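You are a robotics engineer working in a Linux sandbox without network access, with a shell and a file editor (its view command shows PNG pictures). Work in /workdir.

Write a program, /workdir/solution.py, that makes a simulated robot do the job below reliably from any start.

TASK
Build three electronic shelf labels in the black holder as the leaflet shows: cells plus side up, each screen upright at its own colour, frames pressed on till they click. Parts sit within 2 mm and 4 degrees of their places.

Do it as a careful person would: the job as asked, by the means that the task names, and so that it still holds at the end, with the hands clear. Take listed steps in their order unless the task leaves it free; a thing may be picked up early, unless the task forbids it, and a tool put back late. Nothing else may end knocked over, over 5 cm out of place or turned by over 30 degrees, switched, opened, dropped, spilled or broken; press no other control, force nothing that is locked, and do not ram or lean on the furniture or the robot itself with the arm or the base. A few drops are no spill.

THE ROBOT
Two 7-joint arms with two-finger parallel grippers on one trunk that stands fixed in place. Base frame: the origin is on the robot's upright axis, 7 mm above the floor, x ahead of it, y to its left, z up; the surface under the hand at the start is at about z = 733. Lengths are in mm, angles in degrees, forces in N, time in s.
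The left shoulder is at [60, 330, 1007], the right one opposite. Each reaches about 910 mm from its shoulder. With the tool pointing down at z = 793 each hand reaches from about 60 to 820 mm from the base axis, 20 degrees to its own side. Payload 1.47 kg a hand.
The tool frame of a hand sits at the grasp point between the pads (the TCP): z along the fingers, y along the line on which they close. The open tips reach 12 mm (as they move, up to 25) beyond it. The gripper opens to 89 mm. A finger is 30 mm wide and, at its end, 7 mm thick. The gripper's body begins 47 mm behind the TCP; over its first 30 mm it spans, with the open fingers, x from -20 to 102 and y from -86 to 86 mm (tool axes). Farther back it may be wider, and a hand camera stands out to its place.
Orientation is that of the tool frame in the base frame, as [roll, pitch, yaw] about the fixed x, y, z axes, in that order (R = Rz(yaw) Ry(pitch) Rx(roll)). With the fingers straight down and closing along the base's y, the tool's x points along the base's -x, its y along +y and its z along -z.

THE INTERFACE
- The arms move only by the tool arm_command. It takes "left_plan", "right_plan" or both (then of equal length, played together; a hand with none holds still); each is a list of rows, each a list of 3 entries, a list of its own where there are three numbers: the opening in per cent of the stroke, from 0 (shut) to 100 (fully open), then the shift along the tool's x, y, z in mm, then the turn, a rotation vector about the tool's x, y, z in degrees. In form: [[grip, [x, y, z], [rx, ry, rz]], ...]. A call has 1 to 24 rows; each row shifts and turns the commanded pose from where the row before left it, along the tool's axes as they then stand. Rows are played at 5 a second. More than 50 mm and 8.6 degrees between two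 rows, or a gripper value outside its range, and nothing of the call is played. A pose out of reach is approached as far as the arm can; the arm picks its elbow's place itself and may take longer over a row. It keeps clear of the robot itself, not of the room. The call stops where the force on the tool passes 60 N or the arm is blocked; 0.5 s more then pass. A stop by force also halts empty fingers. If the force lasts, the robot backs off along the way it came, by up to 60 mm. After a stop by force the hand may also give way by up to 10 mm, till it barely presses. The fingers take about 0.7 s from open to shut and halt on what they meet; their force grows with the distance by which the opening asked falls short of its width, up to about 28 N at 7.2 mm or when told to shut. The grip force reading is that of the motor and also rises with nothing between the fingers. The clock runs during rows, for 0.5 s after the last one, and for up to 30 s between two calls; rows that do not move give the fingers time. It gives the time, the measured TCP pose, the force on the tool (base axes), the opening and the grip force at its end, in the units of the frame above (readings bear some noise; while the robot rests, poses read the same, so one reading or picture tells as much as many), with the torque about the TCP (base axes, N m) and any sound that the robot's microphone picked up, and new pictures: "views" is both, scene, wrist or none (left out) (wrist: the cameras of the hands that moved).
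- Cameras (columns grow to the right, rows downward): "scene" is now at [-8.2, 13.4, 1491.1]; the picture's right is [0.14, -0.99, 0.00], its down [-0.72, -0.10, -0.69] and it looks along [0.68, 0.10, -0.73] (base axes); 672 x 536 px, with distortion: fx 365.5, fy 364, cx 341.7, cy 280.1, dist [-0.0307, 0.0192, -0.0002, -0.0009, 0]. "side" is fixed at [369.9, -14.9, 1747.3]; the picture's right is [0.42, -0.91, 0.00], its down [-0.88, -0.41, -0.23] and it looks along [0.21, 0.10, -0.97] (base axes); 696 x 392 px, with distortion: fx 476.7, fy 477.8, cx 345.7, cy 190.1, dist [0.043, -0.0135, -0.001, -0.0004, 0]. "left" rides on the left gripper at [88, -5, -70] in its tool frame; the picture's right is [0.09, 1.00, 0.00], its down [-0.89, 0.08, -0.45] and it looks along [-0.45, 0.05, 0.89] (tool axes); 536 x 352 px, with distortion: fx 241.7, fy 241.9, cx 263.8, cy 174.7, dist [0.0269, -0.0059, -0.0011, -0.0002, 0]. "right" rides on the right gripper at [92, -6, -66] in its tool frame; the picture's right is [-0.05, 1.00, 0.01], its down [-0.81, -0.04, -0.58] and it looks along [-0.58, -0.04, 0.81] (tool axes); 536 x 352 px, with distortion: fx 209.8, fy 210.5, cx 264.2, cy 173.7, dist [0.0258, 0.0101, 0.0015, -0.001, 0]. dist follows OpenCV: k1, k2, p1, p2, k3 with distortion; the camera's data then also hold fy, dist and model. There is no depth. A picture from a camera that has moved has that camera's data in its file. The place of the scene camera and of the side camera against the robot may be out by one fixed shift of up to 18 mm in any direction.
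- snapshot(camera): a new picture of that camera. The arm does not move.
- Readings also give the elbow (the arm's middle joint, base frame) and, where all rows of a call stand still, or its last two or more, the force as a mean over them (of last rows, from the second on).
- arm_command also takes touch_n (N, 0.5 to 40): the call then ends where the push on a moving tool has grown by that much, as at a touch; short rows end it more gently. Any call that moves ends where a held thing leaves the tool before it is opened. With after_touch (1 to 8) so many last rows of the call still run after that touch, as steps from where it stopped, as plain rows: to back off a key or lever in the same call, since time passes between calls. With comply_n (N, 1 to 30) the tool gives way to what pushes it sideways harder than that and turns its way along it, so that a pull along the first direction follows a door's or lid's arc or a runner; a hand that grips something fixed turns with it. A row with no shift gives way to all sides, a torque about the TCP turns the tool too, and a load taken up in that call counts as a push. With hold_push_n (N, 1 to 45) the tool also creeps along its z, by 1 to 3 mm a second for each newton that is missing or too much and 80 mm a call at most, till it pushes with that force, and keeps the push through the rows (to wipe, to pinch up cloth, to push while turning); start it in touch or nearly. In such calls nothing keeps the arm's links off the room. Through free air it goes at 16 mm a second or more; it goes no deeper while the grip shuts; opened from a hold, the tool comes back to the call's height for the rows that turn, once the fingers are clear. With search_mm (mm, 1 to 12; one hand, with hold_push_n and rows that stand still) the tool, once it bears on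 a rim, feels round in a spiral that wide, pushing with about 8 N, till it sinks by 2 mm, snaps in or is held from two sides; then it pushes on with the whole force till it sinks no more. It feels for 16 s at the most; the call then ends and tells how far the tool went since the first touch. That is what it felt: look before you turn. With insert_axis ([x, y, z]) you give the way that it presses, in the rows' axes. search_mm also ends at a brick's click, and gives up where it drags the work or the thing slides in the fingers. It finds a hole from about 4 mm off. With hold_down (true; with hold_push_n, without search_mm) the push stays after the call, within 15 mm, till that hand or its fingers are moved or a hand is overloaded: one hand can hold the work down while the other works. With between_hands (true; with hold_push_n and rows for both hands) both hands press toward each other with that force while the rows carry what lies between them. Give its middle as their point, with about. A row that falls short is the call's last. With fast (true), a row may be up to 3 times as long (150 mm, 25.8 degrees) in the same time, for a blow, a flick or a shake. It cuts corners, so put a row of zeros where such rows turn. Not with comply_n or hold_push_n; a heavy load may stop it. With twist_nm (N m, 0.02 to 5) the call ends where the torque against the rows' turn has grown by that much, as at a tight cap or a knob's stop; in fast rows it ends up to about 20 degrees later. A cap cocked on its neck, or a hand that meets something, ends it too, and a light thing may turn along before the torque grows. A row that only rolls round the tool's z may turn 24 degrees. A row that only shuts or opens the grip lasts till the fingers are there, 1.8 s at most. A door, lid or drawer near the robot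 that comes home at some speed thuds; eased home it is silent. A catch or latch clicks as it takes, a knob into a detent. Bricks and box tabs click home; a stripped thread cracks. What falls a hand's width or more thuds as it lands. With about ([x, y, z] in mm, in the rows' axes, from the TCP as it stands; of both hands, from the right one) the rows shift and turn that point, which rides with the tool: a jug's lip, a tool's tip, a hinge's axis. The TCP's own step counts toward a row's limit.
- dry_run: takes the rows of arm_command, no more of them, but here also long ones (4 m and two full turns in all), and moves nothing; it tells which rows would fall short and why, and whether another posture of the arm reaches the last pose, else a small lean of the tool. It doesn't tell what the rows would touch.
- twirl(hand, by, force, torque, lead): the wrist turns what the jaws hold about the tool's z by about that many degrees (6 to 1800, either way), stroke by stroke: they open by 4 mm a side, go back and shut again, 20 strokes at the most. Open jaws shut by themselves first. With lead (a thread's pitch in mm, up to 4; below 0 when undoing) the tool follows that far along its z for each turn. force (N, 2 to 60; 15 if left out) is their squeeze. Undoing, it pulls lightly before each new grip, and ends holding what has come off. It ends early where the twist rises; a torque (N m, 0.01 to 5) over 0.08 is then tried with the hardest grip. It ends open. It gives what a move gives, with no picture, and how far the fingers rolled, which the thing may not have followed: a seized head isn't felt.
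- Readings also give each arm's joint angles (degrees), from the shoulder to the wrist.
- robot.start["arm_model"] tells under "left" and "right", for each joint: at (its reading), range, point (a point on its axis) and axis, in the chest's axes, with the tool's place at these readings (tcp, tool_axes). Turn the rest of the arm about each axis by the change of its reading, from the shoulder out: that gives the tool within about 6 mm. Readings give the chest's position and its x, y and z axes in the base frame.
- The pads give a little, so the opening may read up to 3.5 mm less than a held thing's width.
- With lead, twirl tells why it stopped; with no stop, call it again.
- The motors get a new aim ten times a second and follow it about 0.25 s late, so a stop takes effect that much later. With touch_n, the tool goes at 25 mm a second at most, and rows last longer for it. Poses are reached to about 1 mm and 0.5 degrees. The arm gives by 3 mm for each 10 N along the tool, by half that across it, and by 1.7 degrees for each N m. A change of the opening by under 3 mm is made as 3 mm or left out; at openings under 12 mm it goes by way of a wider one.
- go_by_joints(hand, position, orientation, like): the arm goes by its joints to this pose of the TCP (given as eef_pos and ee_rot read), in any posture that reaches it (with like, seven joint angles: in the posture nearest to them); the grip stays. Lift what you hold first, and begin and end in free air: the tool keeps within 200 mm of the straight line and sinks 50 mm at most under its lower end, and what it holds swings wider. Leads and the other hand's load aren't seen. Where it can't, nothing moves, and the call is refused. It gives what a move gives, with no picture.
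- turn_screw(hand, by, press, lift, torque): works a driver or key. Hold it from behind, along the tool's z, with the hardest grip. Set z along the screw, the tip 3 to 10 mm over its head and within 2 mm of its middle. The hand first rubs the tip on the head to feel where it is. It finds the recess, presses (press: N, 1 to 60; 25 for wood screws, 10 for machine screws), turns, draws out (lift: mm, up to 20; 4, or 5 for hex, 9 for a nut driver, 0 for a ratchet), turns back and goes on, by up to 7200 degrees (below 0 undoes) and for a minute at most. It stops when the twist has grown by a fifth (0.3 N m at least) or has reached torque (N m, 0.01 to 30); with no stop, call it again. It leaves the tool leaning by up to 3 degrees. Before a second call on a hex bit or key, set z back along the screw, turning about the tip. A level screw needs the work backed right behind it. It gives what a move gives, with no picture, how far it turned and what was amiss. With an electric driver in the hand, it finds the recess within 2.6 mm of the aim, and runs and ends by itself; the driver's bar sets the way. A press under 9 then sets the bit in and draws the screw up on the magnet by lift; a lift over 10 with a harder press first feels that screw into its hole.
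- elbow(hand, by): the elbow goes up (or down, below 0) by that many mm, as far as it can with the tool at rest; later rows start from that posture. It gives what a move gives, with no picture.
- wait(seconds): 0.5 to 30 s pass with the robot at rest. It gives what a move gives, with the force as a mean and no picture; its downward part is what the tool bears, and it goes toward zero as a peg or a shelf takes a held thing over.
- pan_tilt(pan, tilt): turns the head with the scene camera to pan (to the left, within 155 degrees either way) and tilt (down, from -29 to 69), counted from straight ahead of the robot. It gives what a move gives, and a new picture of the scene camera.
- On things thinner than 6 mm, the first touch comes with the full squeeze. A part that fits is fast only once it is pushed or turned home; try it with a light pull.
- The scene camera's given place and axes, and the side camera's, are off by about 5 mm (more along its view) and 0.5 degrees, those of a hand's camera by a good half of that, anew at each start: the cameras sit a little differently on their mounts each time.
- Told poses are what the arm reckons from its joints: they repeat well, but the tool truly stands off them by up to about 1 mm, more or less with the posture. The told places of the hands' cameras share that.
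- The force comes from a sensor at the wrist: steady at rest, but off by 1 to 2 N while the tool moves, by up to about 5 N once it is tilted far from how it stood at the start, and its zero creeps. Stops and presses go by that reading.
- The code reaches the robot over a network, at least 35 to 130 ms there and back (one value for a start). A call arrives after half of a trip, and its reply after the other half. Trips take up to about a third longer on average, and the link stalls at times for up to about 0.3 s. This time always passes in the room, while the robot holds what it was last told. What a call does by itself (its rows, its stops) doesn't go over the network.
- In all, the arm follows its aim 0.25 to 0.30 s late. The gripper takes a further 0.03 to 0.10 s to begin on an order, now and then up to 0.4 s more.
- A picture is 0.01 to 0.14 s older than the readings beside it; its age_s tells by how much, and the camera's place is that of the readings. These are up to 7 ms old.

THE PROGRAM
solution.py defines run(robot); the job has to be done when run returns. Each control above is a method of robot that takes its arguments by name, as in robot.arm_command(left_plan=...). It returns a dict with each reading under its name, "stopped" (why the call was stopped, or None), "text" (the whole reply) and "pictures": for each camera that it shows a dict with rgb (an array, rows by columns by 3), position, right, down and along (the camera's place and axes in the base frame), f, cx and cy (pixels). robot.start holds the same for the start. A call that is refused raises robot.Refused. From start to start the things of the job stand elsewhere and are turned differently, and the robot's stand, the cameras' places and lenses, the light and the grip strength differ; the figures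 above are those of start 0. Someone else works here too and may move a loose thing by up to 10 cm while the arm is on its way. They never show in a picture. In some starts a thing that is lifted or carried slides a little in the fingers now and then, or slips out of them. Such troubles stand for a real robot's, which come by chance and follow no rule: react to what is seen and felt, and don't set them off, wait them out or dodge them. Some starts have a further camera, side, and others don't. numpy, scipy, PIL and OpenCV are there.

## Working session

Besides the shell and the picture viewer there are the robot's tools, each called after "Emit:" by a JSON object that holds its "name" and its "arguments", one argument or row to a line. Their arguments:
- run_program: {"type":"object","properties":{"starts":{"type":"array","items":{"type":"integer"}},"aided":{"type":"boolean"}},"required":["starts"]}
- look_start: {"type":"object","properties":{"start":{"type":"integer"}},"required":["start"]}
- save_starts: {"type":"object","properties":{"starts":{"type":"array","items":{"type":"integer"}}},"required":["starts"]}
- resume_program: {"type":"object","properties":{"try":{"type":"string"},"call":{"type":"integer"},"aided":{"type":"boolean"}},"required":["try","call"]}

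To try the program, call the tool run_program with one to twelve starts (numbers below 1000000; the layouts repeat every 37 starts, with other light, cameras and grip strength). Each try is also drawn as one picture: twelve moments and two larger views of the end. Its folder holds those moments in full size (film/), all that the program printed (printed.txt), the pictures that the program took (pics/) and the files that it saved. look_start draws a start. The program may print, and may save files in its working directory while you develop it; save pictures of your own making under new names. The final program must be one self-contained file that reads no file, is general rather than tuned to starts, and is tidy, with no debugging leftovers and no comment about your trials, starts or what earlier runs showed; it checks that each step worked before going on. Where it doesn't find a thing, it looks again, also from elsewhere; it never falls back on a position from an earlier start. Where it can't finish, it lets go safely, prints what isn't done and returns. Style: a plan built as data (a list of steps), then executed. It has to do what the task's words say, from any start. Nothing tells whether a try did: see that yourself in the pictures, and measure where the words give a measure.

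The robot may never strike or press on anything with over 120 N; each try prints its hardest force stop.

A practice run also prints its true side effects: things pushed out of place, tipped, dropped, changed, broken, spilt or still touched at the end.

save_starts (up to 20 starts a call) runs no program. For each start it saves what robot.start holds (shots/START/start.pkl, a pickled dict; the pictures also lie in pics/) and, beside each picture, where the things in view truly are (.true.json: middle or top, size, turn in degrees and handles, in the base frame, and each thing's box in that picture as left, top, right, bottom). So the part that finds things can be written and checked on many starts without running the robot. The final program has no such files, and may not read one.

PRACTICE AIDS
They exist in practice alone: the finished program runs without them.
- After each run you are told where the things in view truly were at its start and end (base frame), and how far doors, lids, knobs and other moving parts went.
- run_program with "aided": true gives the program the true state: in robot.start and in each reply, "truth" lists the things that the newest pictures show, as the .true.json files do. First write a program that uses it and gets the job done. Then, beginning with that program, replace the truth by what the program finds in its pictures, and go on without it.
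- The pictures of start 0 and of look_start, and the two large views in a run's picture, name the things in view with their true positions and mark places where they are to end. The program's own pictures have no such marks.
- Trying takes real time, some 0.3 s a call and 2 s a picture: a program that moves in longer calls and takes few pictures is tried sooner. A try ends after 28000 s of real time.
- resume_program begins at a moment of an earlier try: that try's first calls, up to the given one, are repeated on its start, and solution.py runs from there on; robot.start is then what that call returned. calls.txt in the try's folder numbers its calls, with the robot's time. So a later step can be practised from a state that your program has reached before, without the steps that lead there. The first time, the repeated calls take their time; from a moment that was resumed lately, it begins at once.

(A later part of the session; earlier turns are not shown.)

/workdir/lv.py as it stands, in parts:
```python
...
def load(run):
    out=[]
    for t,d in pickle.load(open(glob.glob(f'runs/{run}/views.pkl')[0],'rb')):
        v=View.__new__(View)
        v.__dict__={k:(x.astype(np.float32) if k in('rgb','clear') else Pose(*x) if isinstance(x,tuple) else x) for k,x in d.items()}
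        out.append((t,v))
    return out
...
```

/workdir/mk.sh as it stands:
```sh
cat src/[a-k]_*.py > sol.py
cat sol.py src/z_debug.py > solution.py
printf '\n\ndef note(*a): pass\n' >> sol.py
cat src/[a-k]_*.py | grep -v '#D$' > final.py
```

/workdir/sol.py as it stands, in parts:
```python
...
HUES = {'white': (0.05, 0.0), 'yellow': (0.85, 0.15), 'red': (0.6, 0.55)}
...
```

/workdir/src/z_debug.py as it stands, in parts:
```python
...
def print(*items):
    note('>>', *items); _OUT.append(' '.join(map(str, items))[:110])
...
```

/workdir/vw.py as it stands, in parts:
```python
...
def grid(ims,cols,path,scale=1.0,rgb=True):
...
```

```bash
cd /workdir && cat src/d_hand.py src/e_route.py
```

```text
# ---------------------------------------------------------------- moving

WRIST_OFFSET = (76.0, 247.0)
WRIST_RANGE = (170.0, 638.0)
REST_POSTURE = (-15, -19, -4, 121, -1, 77, -19)
STILL = [0.0, 0.0, 0.0]


class Hand:
    """One arm. aim is the pose that the robot's next rows start from."""

    def __init__(self, robot, side):
        self.robot, self.side = robot, side
        self.outward = 1 if side == 'left' else -1
        chest = Pose(robot.start['chest position'], np.transpose(robot.start['chest axes']))
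        self.shoulder = chest(robot.start['arm_model'][side]['point'][0])
        self.rest = Pose(self.shoulder + (360, 130 * self.outward, 50), leaning(0, 0))
        self.reading = robot.start
        self.aim = self.pose
        self.lens = self.pose.inverse()(robot.start['pictures'][side]['position'])
        self.asked_opening = min(self.opening, STROKE)
        self.mount = np.zeros(6)
        self.holder = None
        self.sounds = []

    @property
    def pose(self):
        return tool_pose(self.reading, self.side)

    @property
    def opening(self):
        return self.reading[self.side + '_opening']

    @property
    def force(self):
        return np.array(self.reading[self.side + '_wrist_force'])

    def stretch(self, pose):
        """Distance from shoulder to wrist with the tool at this pose."""
        arm = pose.at - WRIST_OFFSET[1] * pose.axes[:, 2] - self.shoulder
        axial = arm @ pose.axes[:, 2]
        return float(np.hypot(np.sqrt(max(arm @ arm - axial ** 2, 0)) - WRIST_OFFSET[0], axial))

    def bearing(self, pose):
        return heading_of(pose.at - self.shoulder)

    def twist(self, pose):
        """Roughly the last joint's angle at this pose."""
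        return wrap(tool_heading(pose) - self.bearing(pose))

    def within_reach(self, pose):
        """The pose, drawn in or pushed out as far as the arm needs."""
        outward = toward(self.bearing(pose))
        for _ in range(200):
            stretch = self.stretch(pose)
            if WRIST_RANGE[0] <= stretch <= WRIST_RANGE[1]:
                break
            pose = pose.shifted(outward * (3 if stretch < WRIST_RANGE[0] else -3))
        return pose

    def lens_at(self, point, heading, lean=30):
        """The tool pose that brings the camera as near to this point as it can come."""
        axes = leaning(heading, lean)
        return self.within_reach(Pose(point - axes @ self.lens, axes))

    def overhead(self, pose):
        """The pose raised to the height at which the hand travels over everything."""
        return self.within_reach(pose.shifted(UP * max(self.rest.at[2] - 70 - pose.at[2], 0)))

    def _row(self, shift=STILL, rotation=STILL):
        return [100 * self.asked_opening / STROKE, list(shift), list(rotation)]

    def _rows(self, goals, step, angle_step=8.0):
        rows, last = [], self.aim
        for goal in goals:
            start = last
            swing = self.twist(goal) - self.twist(start) + wrap(self.bearing(goal) - self.bearing(start))
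            if abs(wrap(swing)) < 10:
                swing = wrap(swing)
            nod = turn_vector((spin(swing) @ start.axes).T @ goal.axes)
            count = 1 + int(max(np.linalg.norm(goal.at - start.at) / step, (abs(swing) + np.linalg.norm(nod)) / angle_step))
            for share in np.arange(1, count + 1) / count:
                pose = Pose(start.at + share * (goal.at - start.at), spin(share * swing) @ start.axes @ turn(share * nod))
                change, last = last.inverse() @ pose, pose
                rows.append(self._row(change.at.tolist(), turn_vector(change.axes).tolist()))
        return rows

    def _play(self, rows, **options):
        for first in range(0, len(rows), 24):
            self.reading = self.robot.arm_command(**{self.side + '_plan': rows[first:first + 24]}, **options)
            self.sounds.append(self.reading.get('heard') or '')
            if self.sounds[-1] or (self.reading['stopped'] and 'touch' not in self.reading['stopped']): note('    !', self.sounds[-1], self.reading['stopped'], self.reading['time_s'])  #D
            if self.reading['stopped']:
                self.aim = self.pose
                return False
        return True

    def can_follow(self, goals):
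        reply = self.robot.dry_run(**{self.side + '_plan': self._rows(goals, 1000, 60)[:24]})
        if self.side + ' hand would fall short' in reply: note('    dry', reply[self.side + ' hand would fall short'][:150])  #D
        return self.side + ' hand would fall short' not in reply

    def try_move(self, *goals, step=40.0, **options):
        """Pass through the goals; False if the hand was stopped or fell short."""
        if not self._play(self._rows(goals, step), **options):
            return False
        goal = goals[-1]
        miss, skew = self.pose.at - goal.at, turn_vector(self.pose.axes @ goal.axes.T)
        arrived = np.linalg.norm(miss) < 5
        share = 0.3 if np.linalg.norm(miss) < 1.5 else 1.0
        self.aim = Pose(goal.at + share * miss, turn(share * skew) @ goal.axes)
        if share == 1: note('    off', miss, skew, self.reading[self.side + '_joint angles'])  #D
        return arrived

    def move(self, *goals, **options):
        if not self.try_move(*goals, **options):
            raise Setback(self.reading['stopped'] or f'the {self.side} hand fell short')

    def settle(self, goal, tolerance):
        """Every move ends a little off; hop until one ends close to the goal."""
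        for hop in range(12):
            if np.linalg.norm((self.pose.at - goal.at) * (1, 1, 0.4)) < tolerance * (1 + hop / 12):
                return
            self.move(goal.shifted(3 * UP), goal, step=3.5)

    def feel_down(self, goal, force=3.0):
        """Sink slowly till the hand or its load touches; how far above the goal that is."""
        self.try_move(goal, step=1.0, touch_n=force)
        return self.pose.at[2] - goal.at[2]

    def press(self, forces, travel):
        """Push down with each force in turn, till a click or the travel's end, and ease off; True at a click.

        Under load the arm yields about its shoulder, so for a straight push it is driven along that arc.
        """
        start, heard = self.pose, len(self.sounds)
        arm = start.at - self.shoulder
        way = np.cross(np.cross(UP, arm), arm) @ start.axes
        way /= np.linalg.norm(way)
        for force in forces:
            free = self._play([self._row()] * (4 + force // 6), hold_push_n=force, insert_axis=way.tolist())
            note('      press', force, self.pose.at - start.at, self.force, self.opening, self.reading[self.side + '_finger_force'])  #D
            if not free or is_click(self.sounds[heard:]) or start.at[2] - self.pose.at[2] > travel:
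                break
        for _ in range(8):
            if self.force[2] > 4:
                self._play([self._row((-0.45 * self.force[2] * way).tolist())])
        note('      eased', self.pose.at - start.at, self.force, self.opening)  #D
        self.aim = self.pose
        return is_click(self.sounds[heard:])

    def pause(self, rows=2):
        self._play([self._row()] * rows)

    def set_opening(self, opening):
        self.asked_opening = float(np.clip(opening, 0, STROKE))
        self.pause()

    def look(self):
        self.pause(1)
        picture = self.robot.snapshot(camera=self.side)['pictures'][self.side]
        return View(picture, self.mount, self.pose, self.opening)

    def retire(self):
        """Go to the resting place, and undo the joints' drift toward their limits there."""
        above = self.overhead(self.aim)
        wound = max(abs(self.twist(above)), abs(self.reading[self.side + '_joint angles'][6])) > 110
        self.try_move(self.aim.shifted(25 * UP), above, Pose(self.rest.at, above.axes) if wound else self.rest)
        drift = np.abs(np.subtract(self.reading[self.side + '_joint angles'], REST_POSTURE)).max()
        if drift > 20 and self.pose.at[2] > self.rest.at[2] - 80:
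            angles = Rotation.from_matrix(self.rest.axes).as_euler('xyz', degrees=True)
            self.reading = self.robot.go_by_joints(hand=self.side, position=self.rest.at.tolist(),
                                                   orientation=angles.tolist(), like=list(REST_POSTURE))
            self.aim = self.pose


def is_click(sounds):
    return any('snap' in sound or 'click' in sound for sound in sounds)


# ---------------------------------------------------------------- choosing how to carry

Leg = namedtuple('Leg', 'cost hand grip width start end')
GRIP_DEPTH = {'shell': 5.5, 'cell': 4.2, 'screen': 3.5, 'frame': 5.5}
LEANS = (0, 10, 15, 20, 25, 30, 35, 42)
USUAL_LEAN = 20
STOPOVER_COST = 8.0


def grip_pose(shape, width, lean):
    """The tool in a part's axes, with the pads' patches of contact centred on the part."""
    depth, slope = GRIP_DEPTH[shape.name], np.radians(lean)
    along = np.linspace(0, 2 * FINGER_HALF_WIDTH, 31)
    setback = np.average(along, weights=np.maximum(depth - along * np.sin(slope), 0)) * np.cos(slope)
    if shape is CELL:
        setback = max(setback, 2.6)
    return nip_at(np.array([0, -setback, -depth]), 90, lean, width)


def stand_off(tool, rise):
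    """The pose behind and above, from which the camera has a clear view of what the tool would take."""
    return tool.shifted(rise * UP - 50 * toward(tool_heading(tool)))


def strain(hand, tool):
    """How awkward this pose is for the arm; infinite if it is out of reach."""
    far, near, twist = hand.stretch(tool.shifted(15 * UP)), hand.stretch(stand_off(tool, 25)), abs(hand.twist(tool))
    if far > WRIST_RANGE[1] or near < WRIST_RANGE[0] or twist > 155:
        return np.inf
    return (max(far - 590, 0) / 25) ** 2 + (max(250 - near, 0) / 45) ** 2 + (twist / 110) ** 2


def legs(hands, shape, scale, start, ends, crosswise=False):
    """All ways to take a part from start to one of the ends in one grasp, cheapest first."""
    found = []
    sides = (0,) if shape is CELL else (0, 90, 180, 270) if crosswise else (0, 180)
    for hand, lean, side in product(hands, LEANS, sides):
        width = scale * (shape.width if side % 180 else shape.length)
        grip = Pose(STILL, spin(side)) @ grip_pose(shape, width, lean)
        cost = ((lean - USUAL_LEAN) / 12) ** 2 + (3 if side % 180 else 0)
        chosen = []
        for poses, may_flip in (([start], False), (ends, shape.period == 180)):
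            turns = {0: 0, -15: 0.5, 15: 0.5, -30: 2, 30: 2} if shape is CELL else {0: 0, 180: 0} if may_flip else {0: 0}
            price, pose = min(((strain(hand, pose.spun(angle) @ grip) + extra, pose.spun(angle))
                               for pose in poses for angle, extra in turns.items()), key=lambda pair: pair[0])
            cost += price
            chosen.append(pose)
            if np.isinf(cost):
                break
        else:
            found.append(Leg(cost, hand, grip, width, *chosen))
    return sorted(found, key=lambda leg: leg.cost)


def stopover_legs(hands, shape, scale, start, seat, spots):
    """First legs to a spot where the part can be set down and grasped anew, cheapest first."""
    found = []
    for spot, angle in product(spots, range(0, 360, 30)):
        stop = Pose(spot, spin(start.yaw + angle))
        onward = legs(hands, shape, scale, stop, [seat])
        if onward and (angle or apart(spot, start.at) > 20):
            extra = STOPOVER_COST + onward[0].cost + abs(wrap(angle, 180)) / 45
            found += [leg._replace(cost=leg.cost + extra) for leg in legs(hands, shape, scale, start, [stop], True)[:2]]
    return sorted(found, key=lambda leg: leg.cost)
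```

```bash
cd /workdir && cat src/f_bench.py src/h_plan.py src/z_debug.py
```

```text
# ---------------------------------------------------------------- what lies where

Seat = namedtuple('Seat', 'kind bay pocket')
Part = namedtuple('Part', 'pose colour quality')
SHAPES = {shape.name: shape for shape in (SHELL, CELL, SCREEN, FRAME)}
SEAT_HEIGHT = {'shell': 8.4, 'cell': 9.0, 'screen': 14.6, 'frame': 17.2}
RIM_HEIGHT = 12.0
STAND_HEIGHT = 12.0
LIKELY, SURE = 0.58, 0.7


class Bench:
    """The holder, the loose parts and the hands that have been measured against the holder."""

    def __init__(self, robot):
        self.hands = [Hand(robot, side) for side in ('left', 'right')]
        self.ready = []
        self.holder, self.scale = None, 1.0
        self.colours = {}
        self.overview = []
        self.loose = {kind: [] for kind in SHAPES}
        self.filled = set()
        self.free_spots = []

    @property
    def table_height(self):
        return self.holder.at[2] - HOLDER.height * self.scale

    def seat_pose(self, seat, holder=None):
        place = np.array([seat.bay * BAY_PITCH + seat.pocket * POCKET_OFFSET, 0, SEAT_HEIGHT[seat.kind]])
        return (holder or self.holder) @ Pose(place * self.scale)

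    def clear_hands(self):
        for hand in self.hands:
            if np.linalg.norm(hand.pose.at - hand.rest.at) > 5:
                hand.retire()

    def find_holder(self):
        """Look down from place after place until the holder shows, and from a second viewpoint too."""
        left, right = self.hands
        for x, (hand, y) in product((640, 500, 740), ((right, -130), (right, -450), (left, 150), (left, 480))):
            sightings = []
            while len(sightings) < 2:
                hand.move(hand.lens_at(np.array([x, y, hand.shoulder[2] + 125]), 0))
                view = hand.look()
                found = search_holder(view, view.camera.at - 385 * UP)
                if found is None or found.support < 0.55:
                    break
                sightings.append((view.told, found))
                y += np.copysign(110, found.pose.at[1] - y)
            if len(sightings) == 2 and apart(sightings[0][1].pose.at, found.pose.at) < 30:
                _, self.holder, self.scale = solve_mount(sightings, None)
                self.colours = strip_colours(view, found.pose, found.scale)
                note('holder', self.holder.at, self.holder.yaw, self.scale, [s.support for _, s in sightings], self.colours)  #D
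                return
            hand.retire()
        raise Setback('the holder is not to be seen')

    def calibrate(self, side):
        """Measure a hand's camera mount, the holder and the parts' scale: by views from all round and one touch."""
        hand = next(hand for hand in self.hands if hand.side == side)
        ahead = self.holder.yaw + 90
        touches = [nip_at(self.holder((bay * BAY_PITCH * self.scale, -5, 0)), ahead, lean, 30)
                   for lean, bay in product((USUAL_LEAN, 30, 40), (0, -1, 1))]
        touch = min(touches, key=lambda pose: round(min(strain(hand, pose), 99)))
        if np.isinf(strain(hand, touch)):
            return
        hand.set_opening(STROKE)
        sightings = []
        for place, swing, lean in (((0, -60, 340), 0, 30), ((-110, -40, 240), 0, 30), ((110, -40, 240), 0, 30),
                                   ((30, -60, 200), 45, 30), ((-30, -60, 200), -45, 30), ((0, 10, 170), 0, 15)):
            hand.move(hand.lens_at(self.holder(place), ahead + swing, lean))
            view = hand.look()
            found = fit(view, HOLDER, self.holder, self.scale, (8, 8, 8, 0, 2, 3), 9)
            if found.quality > 0.8:
                sightings.append((view.told, found))
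        if len(sightings) < 4:
            raise Setback('the holder does not show clearly')
        _, holder, _ = solve_mount(sightings, None)
        touch = touch.shifted(holder.at - self.holder.at)
        hand.set_opening(30)
        hand.move(touch.shifted(40 * UP), touch.shifted(14 * UP))
        if hand.feel_down(touch.shifted(-10 * UP), 2) < 1.5:
            raise Setback('the holder is not to be felt')
        hand.mount, holder, scale = solve_mount(sightings, hand.pose(nip(30))[2] + 0.2)
        note('cal', side, len(sightings), 'touch', hand.pose.at[2] - touch.at[2], hand.mount, holder.at, holder.yaw, scale * 100)  #D
        hand.holder = holder
        self.ready.append(hand)
        share = 1 / len(self.ready)
        self.holder = Pose(self.holder.at + share * (holder.at - self.holder.at),
                           spin(self.holder.yaw + share * wrap(holder.yaw - self.holder.yaw)))
        self.scale += share * (scale - self.scale)

    def survey(self, shift=0):
        """Take pictures of the whole work place; shift varies the viewpoints."""
        self.overview, last = [], None
        for x, y in ((-190, 0), (-170, -190), (0, -170), (170, -190), (190, 0)):
            point = self.holder((x + 40 * shift, y - 30 * shift, 320))
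            hand = min(self.ready, key=lambda hand: apart(hand.shoulder, point))
            if hand is not last:
                self.clear_hands()
                hand.set_opening(STROKE)
            last = hand
            if hand.try_move(hand.lens_at(point, self.holder.yaw + 90, 25)):
                self.overview.append(hand.look())
        self.clear_hands()

    def parts_in(self, view, shape, middle, extent):
        """The parts of this shape in a view, other than those already built in."""
        seated = [self.seat_pose(seat).at for seat in self.filled if seat.kind == shape.name]
        return [Part(found.pose, screen_colour(view, found.pose, self.scale) if shape is SCREEN else None, found.quality)
                for found in search(view, shape, middle, extent, self.scale, 8 + len(seated))
                if found.quality > LIKELY and all(apart(found.pose.at, at) > 8 for at in seated)]

    def remember(self, shape, parts):
        """Add parts to the known ones; of two sightings in one place the clearer one counts."""
        kept = []
        for part in sorted(self.loose[shape.name] + parts, key=lambda part: -part.quality):
            if all(apart(part.pose.at, other.pose.at) > 0.8 * shape.width for other in kept):
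                kept.append(part)
        self.loose[shape.name] = kept

    def read_overview(self, shape):
        self.loose[shape.name] = []
        height = self.holder.at[2] + (STAND_HEIGHT if shape.name in ('cell', 'screen') else 0)
        for view in self.overview:
            view.hide(corners(HOLDER, self.holder, self.scale, 3))
            self.remember(shape, self.parts_in(view, shape, np.append(view.camera.at[:2], height), 290))
        note(shape.name, 'seen', [(*p.pose.at[:2].round(), p.colour or '', round(p.quality, 2)) for p in self.loose[shape.name]])  #D


# ---------------------------------------------------------------- the plan

Step = namedtuple('Step', 'name action arguments')
SEATS = [Seat(kind, bay, pocket) for kind in ('shell', 'cell', 'screen', 'frame')
         for bay in BAYS for pocket in ((-1, 1) if kind == 'cell' else (0,))]
PLAN = [
    Step('move the hands aside', Builder.clear_hands, ()),
    Step('find the holder', Builder.find_holder, ()),
    Step('measure the left hand against the holder', Builder.calibrate, ('left',)),
    Step('measure the right hand against the holder', Builder.calibrate, ('right',)),
    Step('look over the parts', Builder.survey, ()),
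    *(Step(f'fit a {seat.kind} in label {seat.bay + 2}', Builder.build_in, (seat,)) for seat in SEATS),
    *(Step(f'press frame {seat.bay + 2} home', Builder.press_home, (seat,)) for seat in SEATS[-3:]),
]
ATTEMPTS = 5


def run(robot):
    builder = Builder(robot)
    for number, step in enumerate(PLAN):
        for _ in range(ATTEMPTS):
            try:
                note(step.name, max(hand.reading['time_s'] for hand in builder.hands))  #D
                step.action(builder, *step.arguments)
                break
            except (Setback, robot.Refused) as trouble:
                print(f'{step.name}: {trouble}')
                builder.recover()
            finally:
                builder.clear_hands()
        else:
            print('Not done:', '; '.join(later.name for later in PLAN[number:]))
            return
    print('All three labels are built.')


# ---- development overlay
import pickle, sys, builtins, traceback
np.set_printoptions(precision=2, suppress=True, linewidth=250, legacy='1.25')
_LOG, _VIEWS, _OUT = open('log.txt', 'w'), [], []
def note(*items):
    builtins.print(*['%.2f' % i if isinstance(i, float) else i for i in items], file=_LOG, flush=True)
def print(*items):
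    note('>>', *items); _OUT.append(' '.join(map(str, items))[:110])
def _ctx(hand):
    c={'side':hand.side,'holder':hand.holder,'opening':hand.opening};f=sys._getframe(2)
    while f:
        L=f.f_locals
        if isinstance(L.get('seat'),Seat): c.setdefault('seat',tuple(L['seat']))
        if isinstance(L.get('leg'),Leg) and 'grip' not in c: c.update(grip=L['leg'].grip,start=L['leg'].start,end=L['leg'].end)
        if isinstance(L.get('self'),Bench): c['scale']=L['self'].scale
        f=f.f_back
    return c
_look = Hand.look
def _logged_look(self):
    view = _look(self)
    note('  [view %d]' % len(_VIEWS), sys._getframe(1).f_code.co_name, self.reading['time_s'])
    view.ctx={k:(x.at.tolist(),x.axes.tolist()) if isinstance(x,Pose) else x for k,x in _ctx(self).items()}
    _VIEWS.append((sys._getframe(1).f_code.co_name, {k: (x.astype(np.uint8) if k in ('rgb', 'clear') else (x.at, x.axes) if isinstance(x, Pose) else x) for k, x in view.__dict__.items()}))
    return view
Hand.look = _logged_look
_run = run
def run(robot):
    try:
        _run(robot)
    except Exception:
        note(traceback.format_exc()); _OUT.append('CRASH ' + traceback.format_exc()[-300:])
    finally:
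        pickle.dump(_VIEWS, open('views.pkl', 'wb'))
        builtins.print('\n'.join(_OUT[-8:]))
```

```bash
cd /workdir && cat src/g_job.py; cat exp/lib6.py mkexp.py
```

```text
# ---------------------------------------------------------------- building

CARRY_HEIGHT = 28.0
FINGER_PLAY = 11.0
GRIPPED_PRESS = (9, 17, 24, 30)
TOP_PRESSES = ((38,), (45,), (45,))


class Builder(Bench):
    """Takes parts to their seats and checks them there."""

    def __init__(self, robot):
        super().__init__(robot)
        self.held, self.stale, self.clicked = None, set(), set()

    def carry_rise(self, tool, width):
        return max(self.holder.at[2] + CARRY_HEIGHT - tool(nip(width))[2], 12)

    def lookout(self, tool, width):
        return stand_off(tool, self.carry_rise(tool, width))

    def start_pose(self, shape, part):
        """A cell is taken with the hand pointing outward, which keeps the wrist over the cleared work place."""
        if shape is CELL:
            return Pose(part.pose.at, spin(heading_of(part.pose.at - self.holder((0, -500, 0))) - 90))
        return part.pose

    def choose_part(self, seat):
        """The loose part for this seat, such that the other open seats are served well too."""
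        shape = SHAPES[seat.kind]
        colour = self.colours[seat.bay] if shape is SCREEN else None
        for source in (None, 'overview', 1, -1):
            if source:
                if source != 'overview':
                    self.survey(source)
                    self.stale.clear()
                if shape.name not in self.stale:
                    self.read_overview(shape)
                    self.stale.add(shape.name)
            parts = [part for part in self.loose[seat.kind] if part.colour == colour]
            if parts:
                break
        else:
            raise Setback('no such part is to be seen')
        others = [other for other in SEATS if other.kind == seat.kind and other != seat and other not in self.filled]
        seats = [seat] + (others[:len(parts) - 1] if colour is None else [])
        costs = [[min([leg.cost for leg in legs(self.ready, shape, self.scale, self.start_pose(shape, part),
                                                [self.seat_pose(other)])] + [2 * STOPOVER_COST])
                  + 200 * max(0.75 - part.quality, 0) for part in parts] for other in seats]
        return parts[linear_sum_assignment(costs)[1][0]]

    def choose_leg(self, seat, part):
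        """The cheapest carry that the arm can follow: to the seat, or else to a stopover."""
        shape = SHAPES[seat.kind]
        start, end = self.start_pose(shape, part), self.seat_pose(seat)
        choices = legs(self.ready, shape, self.scale, start, [end])[:8]
        if len(choices) < 8 or choices[0].cost > 3:
            spots = [np.append(spot, self.table_height + shape.height * self.scale) for spot in self.free_spots]
            choices += stopover_legs(self.ready, shape, self.scale, start, end, [start.at] + spots)[:8]
        for leg in sorted(choices, key=lambda leg: leg.cost):
            take, put = leg.start @ leg.grip, leg.end @ leg.grip
            first, second = self.lookout(take, leg.width), self.lookout(put, leg.width)
            lift = take.shifted(self.carry_rise(take, leg.width) * UP)
            if leg.hand.can_follow([leg.hand.overhead(first), first, take, lift, second, put]):
                note('  leg', leg.hand.side, 'cost', leg.cost, 'lean', 180 - leg.grip.tilt, 'twist', leg.hand.twist(take), leg.start.at, leg.end.at)  #D
                return leg
        raise Setback('the part is out of reach')

    def confirm(self, view, shape, part, pose, freedom=LEVEL):
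        """Where the part truly is. If it has gone, look around for it and start over."""
        found = fit(view, shape, pose, self.scale, freedom, 4)
        same = shape is not SCREEN or (upright(view, found) is found
                                       and screen_colour(view, found.pose, self.scale) == part.colour)
        note('  confirm', found.quality, pose.inverse()(found.pose.at), 'h', found.pose.at[2] - self.holder.at[2])  #D
        if found.quality > SURE and same:
            return Pose(found.pose.at, pose.axes) if shape is CELL else found.pose
        self.remember(shape, [seen for seen in self.parts_in(view, shape, pose.at, 130) if seen.quality > SURE])
        raise Setback('the part is not where it was seen')

    def pick(self, shape, part, leg):
        hand = leg.hand
        lookout = self.lookout(leg.start @ leg.grip, leg.width)
        hand.asked_opening = min(leg.width + FINGER_PLAY, STROKE)
        hand.move(hand.overhead(lookout), lookout)
        pose = self.confirm(hand.look(), shape, part, leg.start)
        take = pose @ leg.grip
        hand.move(take.shifted(self.carry_rise(take, leg.width) * UP))
        hand.move(take.shifted(12 * UP), step=4, touch_n=4)
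        pose = self.confirm(hand.look(), shape, part, pose)
        take = pose @ leg.grip
        hand.move(take.shifted(10 * UP), take, step=2, touch_n=3)
        hand.settle(take, 0.6)
        hand.set_opening(0)
        note('  grip', hand.opening - leg.width, hand.reading[hand.side + '_finger_force'], hand.force)  #D
        if abs(hand.opening - leg.width) > 2.5:
            hand.set_opening(leg.width + FINGER_PLAY)
            raise Setback('the fingers did not catch the part')
        self.held = leg._replace(start=pose)
        hand.move(take.shifted(6 * UP), take.shifted(self.carry_rise(take, leg.width) * UP), step=6)

    def measure_grip(self, view, shape, leg):
        """The tool's pose in the axes of the part as it really sits between the fingers."""
        expected = view.tool @ leg.grip.inverse()
        level = fit(view, shape, expected, self.scale, (0.5, 1, 0.5, 0, 0, 1), 1.5)
        tipped = fit(view, shape, expected, self.scale, (2, 4, 4, 15, 1, 2), 5)
        found = tipped if tipped.quality > level.quality + 0.2 else level
        note('  in hand', level.quality, expected.inverse()(level.pose.at), tipped.quality, expected.inverse()(tipped.pose.at), turn_vector(expected.axes.T @ tipped.pose.axes))  #D
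        if found.quality < 0.35:
            raise Setback('the part has shifted in the fingers')
        view.hide(corners(shape, found.pose, self.scale))
        return (Pose(found.pose.at, expected.axes) if shape is CELL else found.pose).inverse() @ view.tool

    def measure_seat(self, view, seat, hand):
        """The seat as this view shows it; it goes by the shell where that can be seen."""
        found = fit(view, HOLDER, hand.holder, self.scale, (2, 2, 0.3, 0, 0, 0.5))
        holder = found.pose if found.quality > SURE else hand.holder
        pose = self.seat_pose(seat, holder)
        note('  holder', found.quality, self.seat_pose(seat, hand.holder).inverse()(pose.at))  #D
        if seat.kind != 'shell':
            bay = self.seat_pose(Seat('shell', seat.bay, 0), holder)
            shell = fit(view, SHELL, bay, self.scale, (0.5, 0.5, 0.2, 0, 0, 0.7), 1.5)
            note('  shell', shell.quality, bay.inverse()(shell.pose.at), shell.pose.yaw - bay.yaw)  #D
            if shell.quality > 0.4:
                pose = shell.pose @ bay.inverse() @ pose
        return pose

    def set_down(self, leg, put):
        """Lower the held part till it rests."""
        hand = leg.hand
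        above = put.shifted(8 * UP)
        hand.move(put.shifted(self.carry_rise(put, leg.width) * UP), step=25)
        hand.move(above, step=4, touch_n=4)
        hand.settle(above, 0.35)
        hand.look()  #D
        gap = hand.feel_down(put.shifted(-2.5 * UP)) - 2.5
        note('  down', hand.pose.at - put.at, hand.force)  #D
        return gap

    def let_go(self, leg):
        leg.hand.set_opening(leg.width + 7)
        self.held = None
        leg.hand.move(leg.hand.aim.shifted(self.carry_rise(leg.hand.aim, leg.width) * UP), step=8)

    def place(self, seat, leg):
        shape, hand = SHAPES[seat.kind], leg.hand
        hand.move(self.lookout(leg.end @ leg.grip, leg.width), step=25)
        view = hand.look()
        grip = self.measure_grip(view, shape, leg)
        pose = self.measure_seat(view, seat, hand)
        put = pose.spun(leg.end.yaw - self.holder.yaw) @ grip
        if shape is CELL:
            rim = pose.at[2] + (RIM_HEIGHT - SEAT_HEIGHT['cell']) * self.scale
            put = put.shifted((rim + 0.8 - put(nip(leg.width))[2]) * UP)
            hand.move(put.shifted(self.carry_rise(put, leg.width) * UP), put.shifted(4 * UP), put, step=20)
            hand.settle(put, 0.25)
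            note('  over', hand.pose.at - put.at, hand.force)  #D
        else:
            gap = self.set_down(leg, put)
            if shape is FRAME and gap < 3:
                if hand.press(GRIPPED_PRESS, 2.5):
                    self.clicked.add(seat)
        self.let_go(leg)

    def inspect(self, seat, leg):
        """Whether the part sits in its seat."""
        shape, hand = SHAPES[seat.kind], leg.hand
        hand.look()  #D
        hand.move(self.lookout(leg.end @ leg.grip, leg.width))
        view = hand.look()
        pose = self.seat_pose(seat, fit(view, HOLDER, hand.holder, self.scale, (2, 2, 0.3, 0, 0, 0.5)).pose)
        found = fit(view, shape, pose, self.scale, FREE)
        off = pose.inverse() @ found.pose
        note('  SEATED', seat.kind, found.quality, off.at, turn_vector(off.axes))  #D
        return found.quality > SURE and apart(off.at, STILL) < 1.8 and abs(off.at[2]) < 1.7 and off.tilt < 6

    def build_in(self, seat):
        """Bring a part to this seat, by way of stopovers if need be."""
        shape = SHAPES[seat.kind]
        for _ in range(3):
            part = self.choose_part(seat)
            self.loose[seat.kind].remove(part)
            leg = self.choose_leg(seat, part)
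            self.pick(shape, part, leg)
            if apart(leg.end.at, self.seat_pose(seat).at) < 1:
                break
            self.set_down(leg, leg.end @ leg.grip)
            self.let_go(leg)
            self.remember(shape, [part._replace(pose=leg.end)])
            self.clear_hands()
        self.place(seat, leg)
        if not self.inspect(seat, leg):
            note('  NOT SEATED')  #D
        self.filled.add(seat)

    def press_home(self, seat):
        """Press a frame that has not clicked yet with a finger tip on each of its long sides."""
        for forces in TOP_PRESSES:
            if seat in self.clicked:
                return
            choices = []
            for hand, swing, lean in product(self.ready, (-60, 60, -50, 50), LEANS):
                opening = 36.6 * self.scale / np.sin(np.radians(abs(swing))) - FINGER_THICKNESS
                tool = nip_at(self.seat_pose(seat, hand.holder).at, hand.holder.yaw + 90 + swing, lean, opening)
                cost = strain(hand, tool) + ((lean - 15) / 12) ** 2 - abs(swing) / 10 + apart(hand.shoulder, tool.at) / 50
                choices.append((cost, hand, opening, tool))
            _, hand, opening, tool = min(choices, key=lambda choice: choice[0])
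            note('  top', hand.side, opening, 180 - tool.tilt, tool_heading(tool) - hand.holder.yaw - 90)  #D
            hand.asked_opening = opening
            hand.move(hand.overhead(tool), tool.shifted(15 * UP), tool.shifted(8 * UP))
            hand.settle(tool.shifted(8 * UP), 0.5)
            gap = hand.feel_down(tool.shifted(-3 * UP), 2) - 3
            note('  top gap', gap)  #D
            if hand.press(forces, 5):
                self.clicked.add(seat)
            hand.try_move(hand.aim.shifted(2 * UP))
            hand.set_opening(opening + 30)
            hand.move(tool.shifted(15 * UP))
        if seat not in self.clicked:
            note('  NOT CLICKED')  #D

    def recover(self):
        leg = self.held
        if leg:
            if abs(leg.hand.opening - leg.width) < 4:
                leg.hand.try_move(leg.hand.aim.shifted(self.carry_rise(leg.hand.aim, leg.width) * UP))
                self.set_down(leg, leg.start @ leg.grip)
            self.let_go(leg)
def tr(hand,near,names=('frame','screen','shell','cell'),r=25):
    T=hand.robot.snapshot(camera=hand.side).get('truth') or []
    note('     T',[(t['name'].split()[-1],t['centre'],t.get('tilt')) for t in T if 'centre' in t and apart(t['centre'],near)<r and any(n in t['name'] for n in names)])
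def state(hand,start,tag):
    note('  ',tag,hand.pose(nip(hand.opening))-start,hand.force,hand.opening,hand.reading[hand.side+'_finger_force'])
def goto(b,hand,bay,lean,swing,opening,x=0,y=0):
    seat=b.seat_pose(Seat('frame',bay,0),hand.holder);ahead=b.holder.yaw+90+swing
    g=nip_at(seat((x,y,0))-(15*toward(ahead) if lean<3 else 0),ahead,lean,opening)
    hand.asked_opening=opening
    hand.move(g.shifted(20*UP),g.shifted(8*UP));hand.settle(g.shifted(8*UP),.4)
    note('TOP',hand.side,bay,lean,swing,opening,x,y,hand.feel_down(g.shifted(-3*UP),2)-3,hand.opening)
    return seat
def hp(hand,F,seat=None,rows=8):
    start=hand.pose;n0=start(nip(hand.opening));h0=len(hand.sounds)
    arm=start.at-hand.shoulder;d=np.cross(np.cross(UP,arm),arm)@start.axes;d/=np.linalg.norm(d)
    for f in F:
        ok=hand._play([hand._row()]*rows,hold_push_n=f,insert_axis=d.tolist())
        state(hand,n0,'hp %d'%f)
        if seat and ok: tr(hand,seat.at,('frame',))
        if not ok or is_click(hand.sounds[h0:]): break
    for _ in range(8):
        if hand.force[2]>4: hand._play([hand._row((-0.45*hand.force[2]*d).tolist())])
    hand.aim=hand.pose
    hand.try_move(hand.aim.shifted(2*UP))
    if hand.opening>5: hand.set_opening(hand.opening+25)
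    hand.try_move(start.shifted(15*UP))
def arc(hand,F,step=12):
    start=hand.pose;n0=start(nip(hand.opening));h0=len(hand.sounds)
    arm=start.at-hand.shoulder;axis=np.cross(UP,arm)/1000
    for f in F:
        goal=Pose(start.at+np.cross(axis,arm)*f/500*(1.08,1.08,1)-2*UP,turn(axis*f/9.5)@start.axes)
        ok=hand._play(hand._rows([goal],step))
        if ok: hand.aim=goal
        state(hand,n0,'arc %d %s'%(f,turn_vector(hand.pose.axes@start.axes.T)[:2].round(1)))
        if not ok or is_click(hand.sounds[h0:]): break
    if ok: hand.try_move(start,step=15)
    hand.try_move(start.shifted(2*UP))
    if hand.opening>5: hand.set_opening(hand.opening+25)
    hand.try_move(start.shifted(15*UP))
"usage: mkexp.py RUN file.py : solution.py = program + state of RUN + experiment(builder)"
import sys,re,os,pickle,numpy as np
run,f=sys.argv[1:3]
os.system('sh mk.sh')
log=open(f'runs/{run}/log.txt').read()
num=lambda t:[float(x) for x in t.split()]
cal={}
for m in re.finditer(r'^cal (\w+) \d+ touch \S+ \[(.*?)\] \[(.*?)\] (\S+) (\S+)',log,re.M):
    cal[m[1]]=(num(m[2]),num(m[3]),float(m[4]),float(m[5])/100)
src=open('solution.py').read()
src+=f'''
CAL={cal}
def restore(robot):
    st=robot.start
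    st.setdefault('chest position',[0,0,1007.1]);st.setdefault('chest axes',np.eye(3).tolist())
    st['arm_model']={{s:{{'point':[[60,y,0]]}} for s,y in(('left',330),('right',-330))}}
    st['pictures']={{s:{{'position':tool_pose(st,s)((90,-5,-68))}} for s in('left','right')}}
    b=Builder(robot)
    for h in b.hands:
        if h.side in CAL: h.holder=Pose(CAL[h.side][1],spin(CAL[h.side][2]));h.mount=np.array(CAL[h.side][0]);b.ready.append(h)
    c=list(CAL.values())
    b.holder=Pose(np.mean([x[1] for x in c],0),spin(np.mean([x[2] for x in c])));b.scale=np.mean([x[3] for x in c])
    b.colours={{-1:'white',0:'yellow',1:'red'}}
    return b
'''+open(f).read()+'''
def _run(robot): experiment(restore(robot))
'''
open('solution.py','w').write(src)
```

```bash
cd /workdir && cat t20.py lv.py vw.py tr.py && ls runs | tail -30 && ls shots | wc -l && nproc
```

```text
from lv import *
from tr import *
# all sightings of loose screens, true orientation known
D=[]
for run,s in (('022_start1',1),('022_start4',4),('022_start8',8),('022_start13',13),('022_start14',14),('022_start21',21),('016_start5',5)):
    V=load(run);T=[t for t in truth(s) if 'price' in t['name']];k=float(open(f'runs/{run}/log.txt').read().split('\ncal ')[1].split('\n')[0].split()[-1])/100
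    for i,(tag,v) in enumerate(V[:60]):
        if tag not in('survey','calibrate','pick','place'): continue
        for t in T:
            p=Pose(t['centre'][:2]+[t['foot_top_z'][1]],spin(t['yaw']))
            if not v.sample(corners(SCREEN,p,k,6)[None])[1].all() or apart(p.at,v.camera.at)>(v.camera.at[2]-p.at[2])*.9: continue
            f=fit(v,SCREEN,p,k,(1,1,1,0,0,1),2)
            if f.quality>.6: D.append((s,tag,t['name'].split()[0],ortho(v,f.pose,70*k+.01,50*k+.01,.25*k),v.pixel_size(p.at),f.quality))
pickle.dump(D,open('scr.pkl','wb'));print(len(D))
ims=[np.mean([d[3] for d in D if d[2]==c and (d[4]<.8)==n],0) for n in(True,False) for c in HUES]
ims+=[d[3] for d in D if d[1]=='survey'][::7][:6]
grid(ims,6,'v/a.png',1)
from sol import *
import pickle,glob
from vw import *
np.set_printoptions(precision=2,suppress=True,linewidth=200)
def load(run):
    out=[]
    for t,d in pickle.load(open(glob.glob(f'runs/{run}/views.pkl')[0],'rb')):
        v=View.__new__(View)
        v.__dict__={k:(x.astype(np.float32) if k in('rgb','clear') else Pose(*x) if isinstance(x,tuple) else x) for k,x in d.items()}
        out.append((t,v))
    return out
def ortho(v,pose,w,h,res,z=0):
    u=(np.arange(int(w/res))+.5)*res-w/2;vv=h/2-(np.arange(int(h/res))+.5)*res
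    return v.sample(pose(np.stack(np.broadcast_arrays(u[None,:],vv[:,None],z),-1)))[0]
import cv2,numpy as np,pickle
def grid(ims,cols,path,scale=1.0,rgb=True):
    ims=[i if i.ndim==3 else np.dstack([i]*3) for i in ims]
    ims=[np.clip(i,0,255).astype(np.uint8) for i in ims]
    if scale!=1: ims=[cv2.resize(i,None,fx=scale,fy=scale,interpolation=cv2.INTER_CUBIC if scale>1 else cv2.INTER_AREA) for i in ims]
    h=max(i.shape[0] for i in ims);w=max(i.shape[1] for i in ims)
    rows=(len(ims)+cols-1)//cols
    G=np.zeros((rows*h,cols*w,3),np.uint8)
    for k,i in enumerate(ims): G[k//cols*h:k//cols*h+i.shape[0],k%cols*w:k%cols*w+i.shape[1]]=i
    cv2.imwrite(path,G[...,::-1] if rgb else G)
def txt(im,t,c=(255,255,0),s=0.4):
    im=np.ascontiguousarray(np.clip(im,0,255).astype(np.uint8)).copy()
    if im.ndim==2: im=np.dstack([im]*3)
    cv2.putText(im,t,(2,11),0,s,c,1,cv2.LINE_AA); return im
import json,glob,pickle,numpy as np
def truth(s):
    T=[]
    for f in sorted(glob.glob(f'shots/{s}/pics/*.true.json')):
        for t in json.load(open(f))['things']:
            if not any(t['name']==u['name'] and t.get('centre',t.get('top'))==u.get('centre',u.get('top')) for u in T): T.append(t)
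    return T
def start(s): return pickle.load(open(f'shots/{s}/start.pkl','rb'))
008_start5
008_start8
009_start1
010_start1
011_start5
012_start5
013_start5
014_start0
014_start42
014_start5
015_start42
016_start1
016_start4
016_start5
017_start1
018_start1
019_start1
020_start1
021_start4
022_start1
022_start13
022_start14
022_start21
022_start4
022_start8
023_start1
024_start1
025_start21
026_start21
027_start14
37
2
```

```bash
cd /workdir && cat > t21.py <<'E'
from lv import *
D=pickle.load(open('scr.pkl','rb'))
def reg(im,xs,ys):
    # y relative to screen centre
    c=lambda x:int((x+35)/.25);r=lambda y:int((25-y)/.25)
    xs=sorted(xs);ys=sorted(ys)
    return im[r(ys[1]):r(ys[0]),c(xs[0]):c(xs[1])]
R=[]
for s,tag,col,im,px,q in D:
    f=[]
    for sg in(1,-1):
        Y=lambda a,b:(-3.8+sg*a,-3.8+sg*b)
        hd=np.mean([reg(im,(k*22,k*27),Y(11.5,17))[...,0].mean() for k in(1,-1)])
        g=reg(im,(sg*11,sg*23),Y(-2.5,2.5))[...,1]
        tex=g.std(0).mean()
        g=reg(im,(sg*-18,sg*18),Y(11.5,14.5))[...,1]
        f.append((hd,tex,g.mean(0).std()))
    R.append((px,np.log((f[1][0]+8)/(f[0][0]+8)),np.log((f[0][1]+1)/(f[1][1]+1)),np.log((f[0][2]+1)/(f[1][2]+1)),list(HUES).index(col)))
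R=np.array(R)
for c in range(3):
  for lo,hi in((0,.8),(.8,1.3),(1.3,3)):
    m=(R[:,0]>lo)&(R[:,0]<=hi)&(R[:,4]==c)
    print(c,lo,m.sum(),[np.percentile(R[m,k],(0,10,50,100)).round(2).tolist() for k in(1,2,3)])
ims=[np.mean([d[3] for d in D if d[2]==c and (d[4]<.8)==n],0) for n in(True,) for c in HUES]
ims+=[d[3] for d in D if d[4]>1.3][::12][:3]
grid(ims,3,'v/a.png',1)
E
python t21.py
```

```text
0 0 19 [[0.36, 0.46, 0.91, 1.19], [0.42, 0.54, 0.77, 1.33], [0.66, 1.21, 2.13, 2.67]]
0 0.8 40 [[0.22, 0.4, 0.85, 1.15], [-0.2, 0.41, 0.7, 1.09], [0.93, 1.24, 1.74, 2.62]]
0 1.3 4 [[-0.06, 0.07, 0.69, 1.08], [-0.05, 0.1, 0.49, 0.75], [0.8, 0.89, 1.2, 1.44]]
1 0 25 [[-0.02, 0.47, 0.81, 1.29], [-0.18, 0.18, 0.6, 1.3], [1.02, 1.3, 2.02, 3.27]]
1 0.8 34 [[0.1, 0.19, 0.71, 1.28], [0.24, 0.32, 0.52, 1.02], [0.85, 1.25, 1.68, 2.41]]
1 1.3 3 [[0.69, 0.77, 1.08, 1.11], [0.31, 0.35, 0.5, 0.87], [1.02, 1.09, 1.4, 1.96]]
2 0 16 [[0.34, 0.55, 0.83, 1.38], [-0.12, 0.52, 0.62, 0.82], [-0.14, 1.0, 1.61, 2.68]]
2 0.8 31 [[0.18, 0.21, 0.72, 1.0], [0.23, 0.42, 0.74, 1.16], [0.12, 0.54, 1.36, 2.55]]
2 1.3 5 [[0.08, 0.13, 0.7, 1.0], [0.14, 0.18, 0.46, 1.21], [1.33, 1.41, 1.59, 2.09]]
```

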